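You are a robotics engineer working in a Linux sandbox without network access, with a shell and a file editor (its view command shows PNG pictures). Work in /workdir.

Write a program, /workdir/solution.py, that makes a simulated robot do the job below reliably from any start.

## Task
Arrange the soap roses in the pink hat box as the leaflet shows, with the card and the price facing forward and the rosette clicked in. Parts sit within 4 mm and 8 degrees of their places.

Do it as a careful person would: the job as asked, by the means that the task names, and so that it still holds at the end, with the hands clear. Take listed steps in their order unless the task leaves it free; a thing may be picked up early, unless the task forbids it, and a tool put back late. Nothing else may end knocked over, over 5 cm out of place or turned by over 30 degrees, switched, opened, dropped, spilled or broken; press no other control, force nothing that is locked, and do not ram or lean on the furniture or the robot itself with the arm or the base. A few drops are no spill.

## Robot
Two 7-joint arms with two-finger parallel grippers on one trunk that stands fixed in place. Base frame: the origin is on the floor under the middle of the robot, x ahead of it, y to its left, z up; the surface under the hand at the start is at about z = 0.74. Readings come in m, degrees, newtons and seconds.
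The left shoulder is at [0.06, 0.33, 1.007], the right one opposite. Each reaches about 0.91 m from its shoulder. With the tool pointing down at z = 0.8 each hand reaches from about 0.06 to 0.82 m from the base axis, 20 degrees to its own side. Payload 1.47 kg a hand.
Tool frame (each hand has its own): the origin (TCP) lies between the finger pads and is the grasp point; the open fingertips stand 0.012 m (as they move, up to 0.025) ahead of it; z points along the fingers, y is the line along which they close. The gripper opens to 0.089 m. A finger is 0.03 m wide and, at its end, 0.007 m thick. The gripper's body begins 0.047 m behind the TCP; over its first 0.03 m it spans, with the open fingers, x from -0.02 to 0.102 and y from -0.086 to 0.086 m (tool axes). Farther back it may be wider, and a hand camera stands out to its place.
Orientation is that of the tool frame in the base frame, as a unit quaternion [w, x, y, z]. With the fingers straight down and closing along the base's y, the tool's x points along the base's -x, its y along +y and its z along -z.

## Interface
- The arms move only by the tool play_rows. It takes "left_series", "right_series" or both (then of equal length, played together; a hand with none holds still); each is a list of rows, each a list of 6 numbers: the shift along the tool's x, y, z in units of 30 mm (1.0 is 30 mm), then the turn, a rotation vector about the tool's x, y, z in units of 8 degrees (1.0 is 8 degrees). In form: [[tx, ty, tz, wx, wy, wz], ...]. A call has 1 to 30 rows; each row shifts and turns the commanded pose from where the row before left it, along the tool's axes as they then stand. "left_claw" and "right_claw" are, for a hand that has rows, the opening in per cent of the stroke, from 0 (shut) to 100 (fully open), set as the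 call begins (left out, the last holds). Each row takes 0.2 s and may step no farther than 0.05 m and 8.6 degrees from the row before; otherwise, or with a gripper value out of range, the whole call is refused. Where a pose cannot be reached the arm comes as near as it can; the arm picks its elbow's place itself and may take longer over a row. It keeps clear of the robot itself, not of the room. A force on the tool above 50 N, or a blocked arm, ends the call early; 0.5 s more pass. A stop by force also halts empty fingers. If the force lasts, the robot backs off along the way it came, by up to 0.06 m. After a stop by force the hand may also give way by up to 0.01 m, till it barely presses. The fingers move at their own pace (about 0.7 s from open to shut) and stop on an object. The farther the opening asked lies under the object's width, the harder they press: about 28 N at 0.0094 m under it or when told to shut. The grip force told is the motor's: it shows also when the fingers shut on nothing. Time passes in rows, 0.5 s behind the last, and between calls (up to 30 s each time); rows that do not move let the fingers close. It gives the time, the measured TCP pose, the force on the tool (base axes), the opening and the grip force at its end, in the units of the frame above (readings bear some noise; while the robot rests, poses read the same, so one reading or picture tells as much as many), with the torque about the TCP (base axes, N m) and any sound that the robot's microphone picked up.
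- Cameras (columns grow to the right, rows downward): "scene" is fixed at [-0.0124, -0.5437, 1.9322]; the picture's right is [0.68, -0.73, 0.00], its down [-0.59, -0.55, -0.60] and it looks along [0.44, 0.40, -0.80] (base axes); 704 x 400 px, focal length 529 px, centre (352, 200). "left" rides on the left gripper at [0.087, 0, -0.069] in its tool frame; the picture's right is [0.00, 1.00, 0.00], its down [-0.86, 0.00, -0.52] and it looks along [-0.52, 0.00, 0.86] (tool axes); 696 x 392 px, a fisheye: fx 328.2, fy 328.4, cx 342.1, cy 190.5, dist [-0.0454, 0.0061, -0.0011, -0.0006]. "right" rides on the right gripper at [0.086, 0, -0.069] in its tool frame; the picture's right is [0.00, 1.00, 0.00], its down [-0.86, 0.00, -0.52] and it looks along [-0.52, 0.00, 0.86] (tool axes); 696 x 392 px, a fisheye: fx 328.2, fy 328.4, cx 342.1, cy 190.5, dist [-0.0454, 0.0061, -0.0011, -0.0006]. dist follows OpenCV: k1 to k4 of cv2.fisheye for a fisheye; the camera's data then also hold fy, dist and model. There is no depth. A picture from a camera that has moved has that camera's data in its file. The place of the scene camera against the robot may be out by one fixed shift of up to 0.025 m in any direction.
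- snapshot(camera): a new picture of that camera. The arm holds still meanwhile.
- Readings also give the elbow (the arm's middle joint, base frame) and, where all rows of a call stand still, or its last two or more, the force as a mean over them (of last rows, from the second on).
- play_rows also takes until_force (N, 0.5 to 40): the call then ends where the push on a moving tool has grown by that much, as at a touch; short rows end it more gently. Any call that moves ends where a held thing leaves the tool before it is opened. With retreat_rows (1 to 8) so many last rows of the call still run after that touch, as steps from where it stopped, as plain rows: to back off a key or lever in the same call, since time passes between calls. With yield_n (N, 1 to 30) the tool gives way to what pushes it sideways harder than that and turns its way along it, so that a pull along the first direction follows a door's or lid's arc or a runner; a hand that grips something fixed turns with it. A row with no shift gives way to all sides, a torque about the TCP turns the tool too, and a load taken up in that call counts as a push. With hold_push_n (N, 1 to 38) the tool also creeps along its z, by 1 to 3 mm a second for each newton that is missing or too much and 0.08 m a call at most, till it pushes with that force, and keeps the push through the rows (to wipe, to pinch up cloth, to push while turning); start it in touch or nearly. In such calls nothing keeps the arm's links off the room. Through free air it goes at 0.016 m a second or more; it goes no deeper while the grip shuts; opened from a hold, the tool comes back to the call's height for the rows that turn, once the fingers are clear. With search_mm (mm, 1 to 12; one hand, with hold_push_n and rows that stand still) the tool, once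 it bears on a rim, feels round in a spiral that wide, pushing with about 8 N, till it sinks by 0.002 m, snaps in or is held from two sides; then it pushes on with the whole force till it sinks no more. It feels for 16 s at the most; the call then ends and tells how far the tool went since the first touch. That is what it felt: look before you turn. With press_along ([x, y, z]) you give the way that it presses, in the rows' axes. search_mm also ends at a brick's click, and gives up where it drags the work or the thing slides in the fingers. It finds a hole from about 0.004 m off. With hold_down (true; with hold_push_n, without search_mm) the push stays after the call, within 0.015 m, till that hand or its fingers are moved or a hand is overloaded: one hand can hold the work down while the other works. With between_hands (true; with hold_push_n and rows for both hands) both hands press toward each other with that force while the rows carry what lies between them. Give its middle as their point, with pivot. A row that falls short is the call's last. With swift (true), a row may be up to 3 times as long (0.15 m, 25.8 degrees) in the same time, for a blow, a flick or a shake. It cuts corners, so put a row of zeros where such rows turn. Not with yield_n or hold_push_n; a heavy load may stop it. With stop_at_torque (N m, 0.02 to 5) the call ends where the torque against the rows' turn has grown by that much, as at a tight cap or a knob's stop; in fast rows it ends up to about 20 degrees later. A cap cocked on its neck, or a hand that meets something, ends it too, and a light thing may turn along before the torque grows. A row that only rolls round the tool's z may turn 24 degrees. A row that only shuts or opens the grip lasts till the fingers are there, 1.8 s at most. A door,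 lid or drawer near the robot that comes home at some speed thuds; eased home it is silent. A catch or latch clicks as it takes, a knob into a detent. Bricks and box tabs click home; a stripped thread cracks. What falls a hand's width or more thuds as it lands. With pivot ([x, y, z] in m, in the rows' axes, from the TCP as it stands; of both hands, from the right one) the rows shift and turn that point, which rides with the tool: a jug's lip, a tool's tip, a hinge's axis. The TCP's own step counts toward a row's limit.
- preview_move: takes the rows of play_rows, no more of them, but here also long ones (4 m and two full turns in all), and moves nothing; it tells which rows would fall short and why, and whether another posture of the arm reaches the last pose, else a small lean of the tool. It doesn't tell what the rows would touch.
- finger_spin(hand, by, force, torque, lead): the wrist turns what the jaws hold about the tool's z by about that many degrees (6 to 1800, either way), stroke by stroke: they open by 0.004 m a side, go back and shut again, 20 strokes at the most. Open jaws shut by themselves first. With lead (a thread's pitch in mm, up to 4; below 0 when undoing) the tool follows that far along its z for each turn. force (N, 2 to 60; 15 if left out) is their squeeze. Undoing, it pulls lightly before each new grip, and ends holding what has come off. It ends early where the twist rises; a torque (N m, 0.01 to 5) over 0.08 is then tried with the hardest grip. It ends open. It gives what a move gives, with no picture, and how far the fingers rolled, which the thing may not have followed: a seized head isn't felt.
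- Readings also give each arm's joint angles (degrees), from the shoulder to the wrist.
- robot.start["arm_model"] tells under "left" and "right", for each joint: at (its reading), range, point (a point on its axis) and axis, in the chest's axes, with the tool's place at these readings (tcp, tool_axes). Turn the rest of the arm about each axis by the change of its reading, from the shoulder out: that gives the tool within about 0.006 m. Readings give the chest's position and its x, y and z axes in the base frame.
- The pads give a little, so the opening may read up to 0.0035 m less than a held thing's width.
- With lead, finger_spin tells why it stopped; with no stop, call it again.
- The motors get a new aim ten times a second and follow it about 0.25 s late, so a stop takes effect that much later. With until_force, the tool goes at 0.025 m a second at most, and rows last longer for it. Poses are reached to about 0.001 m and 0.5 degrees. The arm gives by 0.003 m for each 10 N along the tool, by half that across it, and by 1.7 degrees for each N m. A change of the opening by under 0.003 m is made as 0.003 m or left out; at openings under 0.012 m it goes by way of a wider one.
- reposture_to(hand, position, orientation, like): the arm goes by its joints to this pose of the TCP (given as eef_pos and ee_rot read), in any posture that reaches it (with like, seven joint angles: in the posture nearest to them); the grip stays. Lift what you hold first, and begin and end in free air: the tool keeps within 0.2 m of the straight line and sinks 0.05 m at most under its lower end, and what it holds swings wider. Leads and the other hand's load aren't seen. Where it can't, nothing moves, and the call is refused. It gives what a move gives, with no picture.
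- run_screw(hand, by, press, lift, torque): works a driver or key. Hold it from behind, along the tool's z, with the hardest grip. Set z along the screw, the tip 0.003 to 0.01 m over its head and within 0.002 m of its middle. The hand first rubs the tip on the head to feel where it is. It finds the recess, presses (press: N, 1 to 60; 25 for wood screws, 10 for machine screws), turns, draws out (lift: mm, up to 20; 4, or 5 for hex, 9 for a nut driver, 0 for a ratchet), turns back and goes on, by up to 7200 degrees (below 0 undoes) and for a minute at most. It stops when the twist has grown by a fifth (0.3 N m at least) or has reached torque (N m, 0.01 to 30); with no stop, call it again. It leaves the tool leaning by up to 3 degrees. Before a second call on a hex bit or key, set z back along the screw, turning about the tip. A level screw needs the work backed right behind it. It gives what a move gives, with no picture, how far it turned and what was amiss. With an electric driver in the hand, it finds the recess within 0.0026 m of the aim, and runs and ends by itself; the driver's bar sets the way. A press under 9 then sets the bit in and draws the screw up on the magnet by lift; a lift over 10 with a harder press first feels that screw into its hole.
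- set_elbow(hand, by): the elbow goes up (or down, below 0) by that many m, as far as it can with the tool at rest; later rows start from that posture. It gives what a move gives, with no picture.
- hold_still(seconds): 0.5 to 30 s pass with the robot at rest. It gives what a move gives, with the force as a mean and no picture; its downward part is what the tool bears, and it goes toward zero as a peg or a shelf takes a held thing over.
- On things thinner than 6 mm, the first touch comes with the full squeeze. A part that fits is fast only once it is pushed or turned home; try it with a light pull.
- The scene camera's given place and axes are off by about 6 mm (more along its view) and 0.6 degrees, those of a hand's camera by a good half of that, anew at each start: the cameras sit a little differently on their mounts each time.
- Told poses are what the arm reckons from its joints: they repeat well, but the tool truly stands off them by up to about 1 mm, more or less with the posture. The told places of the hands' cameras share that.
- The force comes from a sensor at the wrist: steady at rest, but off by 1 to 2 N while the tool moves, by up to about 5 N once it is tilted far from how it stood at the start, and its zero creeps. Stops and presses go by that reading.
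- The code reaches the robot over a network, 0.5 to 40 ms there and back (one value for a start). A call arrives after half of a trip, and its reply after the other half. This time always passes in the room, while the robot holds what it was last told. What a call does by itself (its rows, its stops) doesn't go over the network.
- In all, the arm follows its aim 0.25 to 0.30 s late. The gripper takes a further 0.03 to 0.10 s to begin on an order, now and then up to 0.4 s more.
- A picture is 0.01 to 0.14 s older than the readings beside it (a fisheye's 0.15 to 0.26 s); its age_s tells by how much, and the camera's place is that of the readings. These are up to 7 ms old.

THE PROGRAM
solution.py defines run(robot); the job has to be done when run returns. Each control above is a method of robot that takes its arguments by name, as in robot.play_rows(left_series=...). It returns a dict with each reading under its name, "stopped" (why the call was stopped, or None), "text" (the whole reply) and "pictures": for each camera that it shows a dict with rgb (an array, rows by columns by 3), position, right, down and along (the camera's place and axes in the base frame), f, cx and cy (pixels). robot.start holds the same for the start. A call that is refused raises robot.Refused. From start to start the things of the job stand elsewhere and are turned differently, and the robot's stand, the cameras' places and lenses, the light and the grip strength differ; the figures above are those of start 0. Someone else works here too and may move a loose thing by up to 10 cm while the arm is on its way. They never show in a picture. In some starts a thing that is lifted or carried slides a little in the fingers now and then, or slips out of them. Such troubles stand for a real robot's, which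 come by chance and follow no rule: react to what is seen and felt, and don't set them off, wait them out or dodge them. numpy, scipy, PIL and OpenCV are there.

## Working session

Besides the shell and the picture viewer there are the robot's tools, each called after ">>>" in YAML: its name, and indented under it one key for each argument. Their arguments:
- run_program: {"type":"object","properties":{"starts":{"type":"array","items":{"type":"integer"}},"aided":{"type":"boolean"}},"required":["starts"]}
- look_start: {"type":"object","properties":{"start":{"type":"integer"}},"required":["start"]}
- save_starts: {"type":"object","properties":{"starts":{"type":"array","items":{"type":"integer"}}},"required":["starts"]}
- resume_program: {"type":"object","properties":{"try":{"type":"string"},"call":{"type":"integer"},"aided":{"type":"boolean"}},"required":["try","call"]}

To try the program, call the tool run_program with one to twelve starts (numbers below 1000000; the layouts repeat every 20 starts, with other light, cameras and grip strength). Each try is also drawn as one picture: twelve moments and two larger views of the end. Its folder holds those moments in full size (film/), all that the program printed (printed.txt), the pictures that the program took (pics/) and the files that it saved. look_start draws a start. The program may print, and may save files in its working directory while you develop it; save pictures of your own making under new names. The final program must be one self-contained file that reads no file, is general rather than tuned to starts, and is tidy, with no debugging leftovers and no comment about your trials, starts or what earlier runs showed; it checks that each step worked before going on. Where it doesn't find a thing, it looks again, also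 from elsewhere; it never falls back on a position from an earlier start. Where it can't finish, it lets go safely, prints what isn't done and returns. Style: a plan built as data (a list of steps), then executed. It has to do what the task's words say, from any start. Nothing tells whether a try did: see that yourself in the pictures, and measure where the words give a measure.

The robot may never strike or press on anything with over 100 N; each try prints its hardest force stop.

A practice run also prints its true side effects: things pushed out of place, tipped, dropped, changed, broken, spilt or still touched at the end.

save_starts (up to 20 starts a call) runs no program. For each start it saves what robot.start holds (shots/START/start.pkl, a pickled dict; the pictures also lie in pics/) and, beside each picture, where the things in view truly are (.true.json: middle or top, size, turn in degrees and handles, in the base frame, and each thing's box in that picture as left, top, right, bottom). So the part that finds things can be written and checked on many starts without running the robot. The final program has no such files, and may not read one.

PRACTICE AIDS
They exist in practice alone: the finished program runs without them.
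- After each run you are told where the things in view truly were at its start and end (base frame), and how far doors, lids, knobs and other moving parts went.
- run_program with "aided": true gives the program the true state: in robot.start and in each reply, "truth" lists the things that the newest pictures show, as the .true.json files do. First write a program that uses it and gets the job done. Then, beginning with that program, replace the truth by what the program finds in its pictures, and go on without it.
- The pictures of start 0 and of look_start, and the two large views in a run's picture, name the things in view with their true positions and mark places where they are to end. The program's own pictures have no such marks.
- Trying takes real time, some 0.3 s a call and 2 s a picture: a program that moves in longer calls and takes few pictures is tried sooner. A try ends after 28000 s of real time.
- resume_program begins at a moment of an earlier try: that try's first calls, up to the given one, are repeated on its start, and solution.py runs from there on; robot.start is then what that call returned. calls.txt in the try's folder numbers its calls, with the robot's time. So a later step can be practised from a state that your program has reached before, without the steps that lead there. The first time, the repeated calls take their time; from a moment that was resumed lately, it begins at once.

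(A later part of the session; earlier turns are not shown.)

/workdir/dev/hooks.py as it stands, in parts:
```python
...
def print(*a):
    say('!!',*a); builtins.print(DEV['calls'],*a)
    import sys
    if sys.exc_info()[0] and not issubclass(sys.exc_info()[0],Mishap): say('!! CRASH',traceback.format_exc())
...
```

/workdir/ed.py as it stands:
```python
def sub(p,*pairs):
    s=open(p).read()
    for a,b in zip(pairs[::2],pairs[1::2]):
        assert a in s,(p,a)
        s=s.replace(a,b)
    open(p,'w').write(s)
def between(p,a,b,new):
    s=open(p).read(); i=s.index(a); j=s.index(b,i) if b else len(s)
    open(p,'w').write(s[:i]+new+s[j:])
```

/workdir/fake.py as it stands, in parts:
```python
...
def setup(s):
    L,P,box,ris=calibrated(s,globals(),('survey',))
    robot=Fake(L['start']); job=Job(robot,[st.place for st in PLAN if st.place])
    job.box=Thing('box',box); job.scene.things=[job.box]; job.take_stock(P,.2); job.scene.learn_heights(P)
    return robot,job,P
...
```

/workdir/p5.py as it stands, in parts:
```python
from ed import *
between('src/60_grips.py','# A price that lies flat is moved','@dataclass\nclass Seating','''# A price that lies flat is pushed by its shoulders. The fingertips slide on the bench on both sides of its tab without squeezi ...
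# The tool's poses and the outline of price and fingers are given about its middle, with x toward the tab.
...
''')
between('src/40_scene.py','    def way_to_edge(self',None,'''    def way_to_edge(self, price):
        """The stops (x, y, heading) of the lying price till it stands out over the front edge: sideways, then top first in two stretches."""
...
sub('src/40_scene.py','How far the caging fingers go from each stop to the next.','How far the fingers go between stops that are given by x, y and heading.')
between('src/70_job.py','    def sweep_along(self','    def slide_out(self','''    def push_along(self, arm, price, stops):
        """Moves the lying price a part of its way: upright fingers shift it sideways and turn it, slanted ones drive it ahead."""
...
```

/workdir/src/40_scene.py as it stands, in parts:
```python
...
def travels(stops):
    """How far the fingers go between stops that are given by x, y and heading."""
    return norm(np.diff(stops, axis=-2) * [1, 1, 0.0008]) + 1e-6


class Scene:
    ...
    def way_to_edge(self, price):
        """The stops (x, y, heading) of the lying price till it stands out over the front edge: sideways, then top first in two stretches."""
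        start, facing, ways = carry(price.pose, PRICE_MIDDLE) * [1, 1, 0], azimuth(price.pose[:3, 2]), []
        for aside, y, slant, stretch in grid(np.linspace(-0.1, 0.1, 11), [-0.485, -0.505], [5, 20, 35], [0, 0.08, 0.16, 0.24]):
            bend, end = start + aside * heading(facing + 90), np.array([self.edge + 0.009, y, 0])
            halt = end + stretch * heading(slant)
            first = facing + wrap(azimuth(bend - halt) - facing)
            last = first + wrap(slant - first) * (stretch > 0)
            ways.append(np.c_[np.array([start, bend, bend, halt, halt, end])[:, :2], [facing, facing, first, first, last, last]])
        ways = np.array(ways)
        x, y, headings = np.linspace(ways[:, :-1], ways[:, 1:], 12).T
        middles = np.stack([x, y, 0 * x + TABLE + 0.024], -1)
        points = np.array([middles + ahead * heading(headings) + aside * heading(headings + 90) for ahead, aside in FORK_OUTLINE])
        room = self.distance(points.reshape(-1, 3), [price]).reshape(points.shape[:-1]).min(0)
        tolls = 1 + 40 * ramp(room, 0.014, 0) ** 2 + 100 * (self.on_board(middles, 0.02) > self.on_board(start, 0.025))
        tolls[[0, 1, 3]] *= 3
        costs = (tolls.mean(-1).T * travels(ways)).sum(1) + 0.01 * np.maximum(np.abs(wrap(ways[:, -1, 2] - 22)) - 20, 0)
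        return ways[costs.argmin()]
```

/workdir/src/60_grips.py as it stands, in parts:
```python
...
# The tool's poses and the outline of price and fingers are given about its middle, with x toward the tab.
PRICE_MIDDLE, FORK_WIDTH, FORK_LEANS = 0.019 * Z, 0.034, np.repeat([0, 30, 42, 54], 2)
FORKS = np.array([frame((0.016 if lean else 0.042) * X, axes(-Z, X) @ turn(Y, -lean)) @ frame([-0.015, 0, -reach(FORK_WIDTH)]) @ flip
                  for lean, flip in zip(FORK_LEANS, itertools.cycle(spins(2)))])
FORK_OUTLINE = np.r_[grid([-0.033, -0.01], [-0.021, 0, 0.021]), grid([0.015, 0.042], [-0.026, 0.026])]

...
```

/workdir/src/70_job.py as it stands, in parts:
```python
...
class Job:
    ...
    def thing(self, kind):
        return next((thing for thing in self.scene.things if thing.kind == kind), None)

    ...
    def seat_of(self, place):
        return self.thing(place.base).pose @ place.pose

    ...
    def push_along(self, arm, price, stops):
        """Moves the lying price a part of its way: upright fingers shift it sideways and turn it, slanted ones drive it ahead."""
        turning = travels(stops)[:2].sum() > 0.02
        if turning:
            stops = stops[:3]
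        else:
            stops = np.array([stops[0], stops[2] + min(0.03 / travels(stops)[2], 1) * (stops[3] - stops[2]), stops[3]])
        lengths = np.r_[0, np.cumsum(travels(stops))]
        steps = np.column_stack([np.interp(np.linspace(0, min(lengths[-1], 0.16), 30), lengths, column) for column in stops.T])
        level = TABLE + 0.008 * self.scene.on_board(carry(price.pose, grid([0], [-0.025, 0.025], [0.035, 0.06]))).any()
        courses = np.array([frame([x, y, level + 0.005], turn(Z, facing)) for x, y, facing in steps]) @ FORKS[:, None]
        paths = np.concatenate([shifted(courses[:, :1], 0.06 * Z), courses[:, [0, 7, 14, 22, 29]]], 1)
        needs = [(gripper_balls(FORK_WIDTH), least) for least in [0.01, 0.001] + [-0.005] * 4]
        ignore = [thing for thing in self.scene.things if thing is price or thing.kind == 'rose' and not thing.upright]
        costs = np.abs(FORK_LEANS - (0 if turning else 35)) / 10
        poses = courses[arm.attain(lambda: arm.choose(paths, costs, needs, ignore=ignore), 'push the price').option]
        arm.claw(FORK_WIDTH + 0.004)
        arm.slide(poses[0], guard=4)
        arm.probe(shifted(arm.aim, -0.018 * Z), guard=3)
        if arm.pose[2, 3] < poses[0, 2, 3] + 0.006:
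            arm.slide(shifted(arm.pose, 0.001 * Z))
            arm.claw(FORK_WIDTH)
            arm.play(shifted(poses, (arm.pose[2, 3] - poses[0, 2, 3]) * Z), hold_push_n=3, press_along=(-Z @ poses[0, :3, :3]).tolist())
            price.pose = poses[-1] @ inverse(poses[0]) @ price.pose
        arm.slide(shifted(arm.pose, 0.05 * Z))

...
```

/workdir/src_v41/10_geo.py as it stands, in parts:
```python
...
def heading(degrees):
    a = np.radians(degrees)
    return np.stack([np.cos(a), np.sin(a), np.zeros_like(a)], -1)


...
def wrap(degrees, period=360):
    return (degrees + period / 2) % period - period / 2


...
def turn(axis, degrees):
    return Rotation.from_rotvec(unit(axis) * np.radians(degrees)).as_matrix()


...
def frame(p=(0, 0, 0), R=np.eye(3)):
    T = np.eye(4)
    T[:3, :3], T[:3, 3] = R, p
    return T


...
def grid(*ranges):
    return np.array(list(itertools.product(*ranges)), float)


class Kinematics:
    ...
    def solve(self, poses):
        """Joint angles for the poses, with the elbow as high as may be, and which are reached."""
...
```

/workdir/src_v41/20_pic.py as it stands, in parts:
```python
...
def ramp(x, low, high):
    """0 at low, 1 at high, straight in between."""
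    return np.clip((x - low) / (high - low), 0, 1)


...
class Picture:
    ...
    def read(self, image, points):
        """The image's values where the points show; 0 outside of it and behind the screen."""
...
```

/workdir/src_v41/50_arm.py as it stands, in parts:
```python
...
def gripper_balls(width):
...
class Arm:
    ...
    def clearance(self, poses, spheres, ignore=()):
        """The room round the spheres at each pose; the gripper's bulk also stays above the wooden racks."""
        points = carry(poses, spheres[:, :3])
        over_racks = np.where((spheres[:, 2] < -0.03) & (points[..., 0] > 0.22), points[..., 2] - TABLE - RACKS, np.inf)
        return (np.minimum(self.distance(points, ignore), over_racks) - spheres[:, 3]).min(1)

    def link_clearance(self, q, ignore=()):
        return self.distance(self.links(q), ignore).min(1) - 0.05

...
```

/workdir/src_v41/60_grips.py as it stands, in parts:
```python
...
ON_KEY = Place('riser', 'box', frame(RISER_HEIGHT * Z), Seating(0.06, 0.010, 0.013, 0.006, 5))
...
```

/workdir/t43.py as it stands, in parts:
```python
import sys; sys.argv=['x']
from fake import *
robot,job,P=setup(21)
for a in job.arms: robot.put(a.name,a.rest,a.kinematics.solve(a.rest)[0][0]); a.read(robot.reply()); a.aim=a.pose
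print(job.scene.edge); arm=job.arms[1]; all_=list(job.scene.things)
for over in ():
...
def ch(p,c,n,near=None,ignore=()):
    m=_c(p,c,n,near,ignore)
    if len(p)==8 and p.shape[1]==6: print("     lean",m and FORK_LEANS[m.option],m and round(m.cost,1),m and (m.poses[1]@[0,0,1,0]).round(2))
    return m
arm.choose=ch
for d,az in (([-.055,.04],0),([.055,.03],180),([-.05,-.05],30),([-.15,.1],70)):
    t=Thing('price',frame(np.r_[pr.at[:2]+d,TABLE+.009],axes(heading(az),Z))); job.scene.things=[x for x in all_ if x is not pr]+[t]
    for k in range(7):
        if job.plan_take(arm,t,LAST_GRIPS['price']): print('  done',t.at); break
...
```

```bash
cd /workdir && cat > t45.py <<'E'
exec(open('t43.py').read().split("for over in")[0])
K=arm.kinematics; K.high[3]=np.radians(175); job.scene.things=[job.box]
for x,y in ((.195,-.49),(.195,-.51),(.25,-.5),(.3,-.47),(.35,-.42),(.35,-.3)):
  for az in (-15,0,15,30,50):
    P_=frame([x,y,.745],turn(Z,az))@FORKS; q,ok=K.solve(P_); cl=arm.clearance(P_,gripper_balls(FORK_WIDTH)); lc=arm.link_clearance(q)
    print(x,y,az,['%d/%d/%d/%d'%(np.degrees(a[3]),np.degrees(a[5]),c*1000,l*1000) if o else None for a,o,c,l in zip(q,ok,cl,lc)][2:])
E
python t45.py
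```

```text
0.18600000000000003
0.195 -0.49 -15 ['155/54/0/113', None, '144/65/-24/94', '144/64/5/94', '133/77/-51/69', '133/75/0/69']
0.195 -0.49 0 ['158/52/0/113', '158/52/5/113', '148/63/-24/94', '148/61/5/94', '137/74/-51/69', '138/73/0/69']
0.195 -0.49 15 ['162/49/0/113', '161/49/5/113', '152/60/-24/94', '152/60/5/94', '143/71/-51/69', '143/70/0/69']
0.195 -0.49 30 ['166/46/0/113', '166/46/5/113', '158/57/-24/94', '158/57/5/94', '150/67/-51/69', '150/66/0/69']
0.195 -0.49 50 ['173/42/0/113', '173/42/5/113', '167/53/-24/94', '167/53/5/94', '159/62/-51/69', '160/59/0/69']
0.195 -0.51 -15 ['152/54/0/113', '152/54/5/113', '141/66/-24/94', '142/64/5/94', '131/78/-51/69', '131/76/0/69']
0.195 -0.51 0 ['156/52/0/113', '156/52/5/113', '146/63/-24/94', '146/63/5/94', '136/74/-51/69', '136/73/0/69']
0.195 -0.51 15 ['160/49/0/113', '160/49/5/113', '151/60/-24/94', '151/60/5/94', '142/71/-51/69', '142/70/0/69']
0.195 -0.51 30 ['165/45/0/113', '165/45/5/113', '157/56/-24/94', '157/56/5/94', '149/67/-51/69', '149/67/0/69']
0.195 -0.51 50 ['172/40/0/113', '172/40/5/113', '166/51/-24/94', '166/51/5/94', '159/62/-51/69', '159/61/0/69']
0.25 -0.5 -15 ['144/57/0/113', '145/56/5/113', '133/70/-24/94', '133/69/5/94', '121/82/-51/69', '121/81/0/69']
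0.25 -0.5 0 ['147/55/0/113', '147/55/5/113', '136/67/-24/94', '137/67/5/94', '126/79/-51/69', '126/78/0/69']
0.25 -0.5 15 ['151/52/0/113', '151/52/5/113', '141/64/-24/94', '141/64/5/94', '132/75/-51/69', '132/75/0/69']
0.25 -0.5 30 ['156/48/0/113', '156/48/5/113', '147/60/-24/94', '147/60/5/94', '139/71/-51/69', '139/71/0/69']
0.25 -0.5 50 ['163/42/0/113', '163/42/5/113', '156/54/-24/94', '156/54/5/94', '149/65/-51/69', '149/65/0/69']
0.3 -0.47 -15 ['138/59/0/113', '138/59/5/113', '126/73/-24/79', '126/72/5/79', '114/86/-51/47', '114/86/0/47']
0.3 -0.47 0 ['140/57/0/108', '140/57/5/108', '129/71/-24/71', '129/70/5/71', '117/84/-51/37', '117/83/0/37']
0.3 -0.47 15 ['143/55/0/110', '143/55/5/110', '133/68/-24/75', '133/68/5/75', '122/80/-51/42', '122/80/0/42']
0.3 -0.47 30 ['148/52/0/113', '148/52/5/113', '138/64/-24/90', '138/64/5/90', '129/76/-51/65', '129/76/0/65']
0.3 -0.47 50 ['154/46/0/113', '154/46/5/113', '147/58/-24/94', '147/58/5/94', '139/69/-51/69', '139/69/0/69']
0.35 -0.42 -15 ['132/61/0/69', '132/63/5/69', '119/76/-24/34', '119/77/5/34', '106/90/-51/-1', '105/91/0/-1']
0.35 -0.42 0 ['133/61/0/69', '133/60/5/69', '120/75/-24/35', '120/74/5/35', '107/89/-51/1', '107/88/0/1']
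0.35 -0.42 15 ['135/59/0/78', '135/59/5/78', '123/72/-24/51', '124/72/5/51', '111/86/-51/27', '111/85/0/27']
0.35 -0.42 30 ['139/56/0/94', '139/56/5/94', '128/69/-24/75', '128/69/5/75', '117/82/-51/62', '117/82/0/62']
0.35 -0.42 50 ['145/51/0/113', '145/51/5/113', '136/63/-24/94', '136/63/5/94', '127/75/-51/66', '127/75/0/66']
0.35 -0.3 -15 ['136/59/0/113', '136/59/5/113', '124/73/-24/87', '124/73/5/86', '111/87/-51/61', '111/86/0/61']
0.35 -0.3 0 ['135/60/0/109', '134/61/5/109', '122/75/-24/86', '122/75/5/86', '109/88/-51/61', '109/89/0/61']
0.35 -0.3 15 ['135/60/0/110', '135/61/5/110', '122/74/-24/86', '122/75/5/86', '109/88/-51/61', '109/88/0/61']
0.35 -0.3 30 ['136/59/0/113', '136/59/5/112', '124/73/-24/88', '124/72/5/88', '112/86/-51/61', '112/85/0/61']
0.35 -0.3 50 ['140/56/0/113', '140/56/5/113', '130/69/-24/94', '130/69/5/94', '119/82/-51/65', '119/81/0/65']
```

```bash
cd /workdir && python - <<'E'
from ed import *
sub('src/60_grips.py','np.repeat([0, 30, 42, 54], 2)','np.repeat([0, 30, 42, 50], 2)')
sub('src/40_scene.py','[-0.485, -0.505], [5, 20, 35], [0, 0.08, 0.16, 0.24])','[-0.49, -0.51], [0, 12], [0, 0.08, 0.14, 0.2])','np.abs(wrap(ways[:, -1, 2] - 22)) - 20','np.abs(wrap(ways[:, -1, 2])) - 15','0.01 * np.maximum','0.05 * np.maximum')
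sub('src/70_job.py','turning = travels(stops)[:2].sum() > 0.02','turning = travels(stops)[0] > 0.01 or abs(stops[2, 2] - stops[0, 2]) > 40','min(0.03 / travels(stops)[2], 1)','min(0.04 / travels(stops)[2], 1)','[0.01, 0.001] + [-0.005] * 4','[0.01, -0.002] + [-0.008] * 4')
sub('t43.py','[-.055,.04],0','[-.072,.04],0','[.055,.03],180','[.07,.05],180')
E
python t43.py | grep -v "None None"
```

```text
0.18600000000000003
price at [ 0.57  -0.295  0.805]
0 [[0.517, -0.255, 0.0], [0.517, -0.255, 0.0], [0.517, -0.255, 41.856], [0.273, -0.473, 41.856], [0.195, -0.49, 12.0]] 0.2s
the right hand has no room to push the price
0 [[0.621, -0.245, 180.0], [0.621, -0.245, 180.0], [0.621, -0.245, 49.541], [0.395, -0.51, 49.541], [0.195, -0.51, 0.0]] 0.2s
the right hand has no room to push the price
0 [[0.536, -0.336, 30.0], [0.536, -0.336, 30.0], [0.536, -0.336, 35.41], [0.332, -0.481, 35.41], [0.195, -0.51, 12.0]] 0.2s
     lean 0 5.8 [ 0.  0. -1.  0.]
1 [[0.406, -0.428, 35.41], [0.406, -0.428, 35.41], [0.406, -0.428, 18.809], [0.273, -0.473, 18.809], [0.195, -0.49, 12.0]] 0.2s
     lean 42 2.1 [-0.55 -0.39 -0.74  0.  ]
2 [[0.273, -0.473, 18.809], [0.273, -0.473, 18.809], [0.273, -0.473, 12.0], [0.195, -0.49, 12.0], [0.195, -0.49, 12.0]] 0.2s
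     lean 50 3.3 [-0.73 -0.25 -0.64  0.  ]
  done [ 0.176 -0.494  0.741]
0 [[0.426, -0.177, 70.0], [0.445, -0.184, 70.0], [0.445, -0.184, 79.121], [0.391, -0.468, 79.121], [0.195, -0.51, 12.0]] 0.2s
     lean 0 1.1 [ 0.  0. -1.  0.]
1 [[0.445, -0.184, 79.121], [0.445, -0.184, 79.121], [0.445, -0.184, 79.121], [0.391, -0.468, 79.121], [0.195, -0.51, 12.0]] 0.2s
     lean 30 1.1 [-0.09 -0.49 -0.87  0.  ]
2 [[0.415, -0.341, 79.121], [0.415, -0.341, 79.121], [0.415, -0.341, 42.997], [0.273, -0.473, 42.997], [0.195, -0.49, 12.0]] 0.2s
     lean 42 2.0 [-0.13 -0.66 -0.74  0.  ]
3 [[0.305, -0.444, 42.997], [0.305, -0.444, 42.997], [0.305, -0.444, 42.997], [0.273, -0.473, 42.997], [0.195, -0.49, 12.0]] 0.2s
     lean 42 2.3 [-0.49 -0.46 -0.74  0.  ]
4 [[0.273, -0.473, 42.997], [0.273, -0.473, 42.997], [0.273, -0.473, 12.0], [0.195, -0.49, 12.0], [0.195, -0.49, 12.0]] 0.2s
     lean 50 3.3 [-0.56 -0.52 -0.64  0.  ]
  done [ 0.176 -0.494  0.741]
card [ 0.558 -0.248  0.749] ('right', 'stick', np.float64(3.4861445431368496))
  offer 0.5618321376800908
card [ 0.668 -0.238  0.749] ('right', 'stick', np.float64(3.361538649365147))
  offer 0.7187739935948219
card [ 0.608 -0.378  0.741] ('right', 'stick', np.float64(3.2740286953075652))
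  offer 0.6207006581442353
card [ 0.488 -0.198  0.749] ('right', 'stick', np.float64(3.2214761563205574))
  offer 0.711354439556115
```

```bash
cd /workdir && python - <<'E'
from ed import *
sub('src/60_grips.py','np.repeat([0, 30, 42, 50], 2)','np.repeat([0, 18, 30, 42, 50], 2)','[-0.026, 0.026])]','[-0.03, 0.03])]')
sub('src/40_scene.py','for aside, y, slant, stretch in grid(np.linspace(-0.1, 0.1, 11), [-0.49','for aside, ahead, y, slant, stretch in grid(np.linspace(-0.1, 0.1, 9), [0, 0.04, 0.08], [-0.49',
'start + aside * heading(facing + 90), np.array','start + aside * heading(facing + 90) - ahead * heading(facing), np.array','sideways, then top first in two stretches','clear of its neighbours, then top first')
between('src/70_job.py','        turning = travels(stops)[0]','        lengths = np.r_[0, np.cumsum(travels','''        lean = 0
        if travels(stops)[0] > 0.01:
            stops = stops[:2]
        elif abs(stops[2, 2] - stops[0, 2]) > 40:
            stops = stops[:3]
        else:
            lean, stops = 35, np.array([stops[0], stops[2] + min(0.04 / travels(stops)[2], 1) * (stops[3] - stops[2]), stops[3]])
''')
sub('src/70_job.py','np.abs(FORK_LEANS - (0 if turning else 35)) / 10','np.abs(FORK_LEANS - lean) / 10')
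sub('t43.py','len(p)==8','len(p)==10','range(7)','range(9)')
E
python t43.py | grep -v "None None" | grep -v "card\|offer"
```

```text
0.18600000000000003
price at [ 0.57  -0.295  0.805]
0 [[0.517, -0.255, 0.0], [0.437, -0.33, 0.0], [0.437, -0.33, 41.203], [0.273, -0.473, 41.203], [0.195, -0.49, 12.0]] 0.5s
the right hand has no room to push the price
0 [[0.621, -0.245, 180.0], [0.621, -0.245, 180.0], [0.621, -0.245, 49.541], [0.395, -0.51, 49.541], [0.195, -0.51, 0.0]] 0.5s
the right hand has no room to push the price
0 [[0.536, -0.336, 30.0], [0.536, -0.336, 30.0], [0.536, -0.336, 30.955], [0.273, -0.493, 30.955], [0.195, -0.51, 12.0]] 0.4s
     lean 18 3.1 [-0.27 -0.15 -0.95  0.  ]
1 [[0.399, -0.418, 30.955], [0.399, -0.418, 30.955], [0.399, -0.418, 23.8], [0.273, -0.473, 23.8], [0.195, -0.49, 12.0]] 0.4s
     lean 42 2.1 [-0.57 -0.34 -0.74  0.  ]
2 [[0.273, -0.473, 23.8], [0.273, -0.473, 23.8], [0.273, -0.473, 12.0], [0.195, -0.49, 12.0], [0.195, -0.49, 12.0]] 0.4s
     lean 50 3.3 [-0.7  -0.31 -0.64  0.  ]
  done [ 0.176 -0.494  0.741]
0 [[0.426, -0.177, 70.0], [0.446, -0.269, 70.0], [0.446, -0.269, 72.776], [0.391, -0.448, 72.776], [0.195, -0.49, 12.0]] 0.4s
     lean 0 1.2 [ 0.  0. -1.  0.]
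1 [[0.446, -0.269, 70.0], [0.446, -0.269, 70.0], [0.446, -0.269, 72.776], [0.391, -0.448, 72.776], [0.195, -0.49, 12.0]] 0.4s
     lean 42 1.2 [-0.23 -0.63 -0.74  0.  ]
2 [[0.399, -0.422, 72.776], [0.399, -0.422, 72.776], [0.399, -0.422, 22.185], [0.273, -0.473, 22.185], [0.195, -0.49, 12.0]] 0.4s
     lean 18 2.9 [-0.09 -0.3  -0.95  0.  ]
3 [[0.399, -0.422, 22.185], [0.399, -0.422, 22.185], [0.399, -0.422, 22.185], [0.273, -0.473, 22.185], [0.195, -0.49, 12.0]] 0.4s
     lean 42 2.1 [-0.62 -0.25 -0.74  0.  ]
4 [[0.273, -0.473, 22.185], [0.273, -0.473, 22.185], [0.273, -0.473, 12.0], [0.195, -0.49, 12.0], [0.195, -0.49, 12.0]] 0.4s
     lean 50 3.3 [-0.71 -0.29 -0.64  0.  ]
  done [ 0.176 -0.494  0.741]
```

```bash
cd /workdir && python - <<'E'
from ed import *
sub('src/40_scene.py','40 * ramp(room, 0.014, 0) ** 2','200 * ramp(room, 0.014, -0.006) ** 3')
sub('t43.py','all_=list(job.scene.things)','job.thing("riser").pose=job.seat_of(ON_KEY); all_=[t for t in job.scene.things if t.kind!="rosette"]','setup(21)','setup(LAY)','import sys; sys.argv=[\'x\']','import sys; LAY=int(sys.argv[1]); sys.argv=[\'x\']')
E
for l in 21 24; do python t43.py $l | grep -v "None None" | grep -v "card\|offer" | grep -v "^[2-9]\|lean [345]"; done
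```

```text
0.18600000000000003
price at [ 0.57  -0.295  0.805]
0 [[0.517, -0.255, 0.0], [0.477, -0.205, 0.0], [0.477, -0.205, 70.464], [0.391, -0.448, 70.464], [0.195, -0.49, 12.0]] 0.4s
     lean 0 1.7 [ 0.  0. -1.  0.]
1 [[0.477, -0.205, 0.0], [0.477, -0.23, 0.0], [0.477, -0.23, 59.965], [0.332, -0.481, 59.965], [0.195, -0.51, 12.0]] 0.4s
     lean 0 0.6 [ 0.  0. -1.  0.]
     lean 0 0.2 [ 0.  0. -1.  0.]
  done [ 0.177 -0.494  0.741]
0 [[0.621, -0.245, 180.0], [0.621, -0.245, 180.0], [0.621, -0.245, 42.817], [0.335, -0.51, 42.817], [0.195, -0.51, 0.0]] 0.5s
     lean 0 3.1 [ 0.  0. -1.  0.]
1 [[0.621, -0.245, 42.817], [0.524, -0.199, 42.817], [0.524, -0.199, 49.626], [0.273, -0.493, 49.626], [0.195, -0.51, 12.0]] 0.5s
     lean 0 0.6 [ 0.  0. -1.  0.]
  done [ 0.176 -0.494  0.741]
0 [[0.536, -0.336, 30.0], [0.536, -0.336, 30.0], [0.536, -0.336, 30.955], [0.273, -0.493, 30.955], [0.195, -0.51, 12.0]] 0.4s
     lean 18 2.7 [-0.27 -0.15 -0.95  0.  ]
1 [[0.399, -0.418, 30.955], [0.399, -0.418, 30.955], [0.399, -0.418, 23.8], [0.273, -0.473, 23.8], [0.195, -0.49, 12.0]] 0.4s
  done [ 0.176 -0.494  0.741]
0 [[0.426, -0.177, 70.0], [0.446, -0.269, 70.0], [0.446, -0.269, 72.776], [0.391, -0.448, 72.776], [0.195, -0.49, 12.0]] 0.4s
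     lean 0 1.2 [ 0.  0. -1.  0.]
1 [[0.446, -0.269, 70.0], [0.446, -0.269, 70.0], [0.446, -0.269, 72.776], [0.391, -0.448, 72.776], [0.195, -0.49, 12.0]] 0.4s
     lean 18 2.9 [-0.09 -0.3  -0.95  0.  ]
  done [ 0.176 -0.494  0.741]
0.18650000000000003
price at [ 0.56   -0.2775  0.805 ]
0 [[0.507, -0.238, 0.0], [0.467, -0.188, 0.0], [0.467, -0.188, 55.941], [0.274, -0.473, 55.941], [0.196, -0.49, 12.0]] 0.5s
     lean 0 1.9 [ 0.  0. -1.  0.]
1 [[0.467, -0.188, 0.0], [0.467, -0.188, 0.0], [0.467, -0.188, 55.941], [0.274, -0.473, 55.941], [0.196, -0.49, 12.0]] 0.4s
     lean 0 0.7 [ 0.  0. -1.  0.]
the right hand has no room to push the price
0 [[0.611, -0.228, 180.0], [0.611, -0.228, 180.0], [0.611, -0.228, 50.616], [0.396, -0.49, 50.616], [0.196, -0.49, 0.0]] 0.5s
     lean 0 3.2 [ 0.  0. -1.  0.]
1 [[0.611, -0.228, 50.616], [0.611, -0.228, 50.616], [0.611, -0.228, 50.616], [0.396, -0.49, 50.616], [0.196, -0.49, 0.0]] 0.5s
the right hand has no room to push the price
0 [[0.526, -0.318, 30.0], [0.526, -0.318, 30.0], [0.526, -0.318, 36.372], [0.332, -0.461, 36.372], [0.196, -0.49, 12.0]] 0.5s
     lean 18 2.9 [-0.27 -0.15 -0.95  0.  ]
1 [[0.398, -0.413, 36.372], [0.398, -0.413, 36.372], [0.398, -0.413, 26.049], [0.274, -0.473, 26.049], [0.196, -0.49, 12.0]] 0.4s
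  done [ 0.177 -0.494  0.741]
0 [[0.416, -0.16, 70.0], [0.416, -0.16, 70.0], [0.416, -0.16, 66.842], [0.274, -0.493, 66.842], [0.196, -0.51, 12.0]] 0.4s
1 [[0.354, -0.307, 66.842], [0.354, -0.307, 66.842], [0.354, -0.307, 64.403], [0.274, -0.473, 64.403], [0.196, -0.49, 12.0]] 0.4s
the right hand has no room to push the price
```

```bash
cd /workdir; ls; wc -l src/*.py; ls runs | tail -5
```

```text
a.txt
au.py
b.txt
ba.py
cal.pkl
dbg1.py
dbg2.py
dbg3.py
dbg4.py
dev
dv.py
ed.py
fake.py
fv.py
lg.sh
mk.py
mont.py
p1.py
p2.py
p3.py
p4.py
p5.py
pics
pv.py
runs
shots
solution.py
src
src_v23
src_v26
src_v27
src_v32
src_v38
src_v41
start0
t1.py
t10.py
t11.py
t12.py
t13.py
t14.py
t15.py
t16.py
t17.py
t18.py
t19.py
t2.py
t20.py
t21.py
t22.py
t23.py
t24.py
t25.py
t26.py
t27.py
t28.py
t29.py
t3.py
t30.py
t31.py
t32.py
t33.py
t34.py
t35.py
t36.py
t37.py
t38.py
t39.py
t4.py
t40.py
t41.py
t42.py
t43.py
t44.py
t45.py
t5.py
t6.py
t7.py
t8.py
t9.py
tools.py
tr.py
v
x005.pkl
   169 src/10_geo.py
    34 src/15_const.py
   135 src/17_things.py
   143 src/20_pic.py
   104 src/25_fit.py
   175 src/30_find.py
   145 src/32_loose.py
    90 src/40_scene.py
   340 src/50_arm.py
   132 src/60_grips.py
   734 src/70_job.py
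    65 src/90_plan.py
  2266 total
041_start128
041_start129
041_start130
041_start131
041_start132
```

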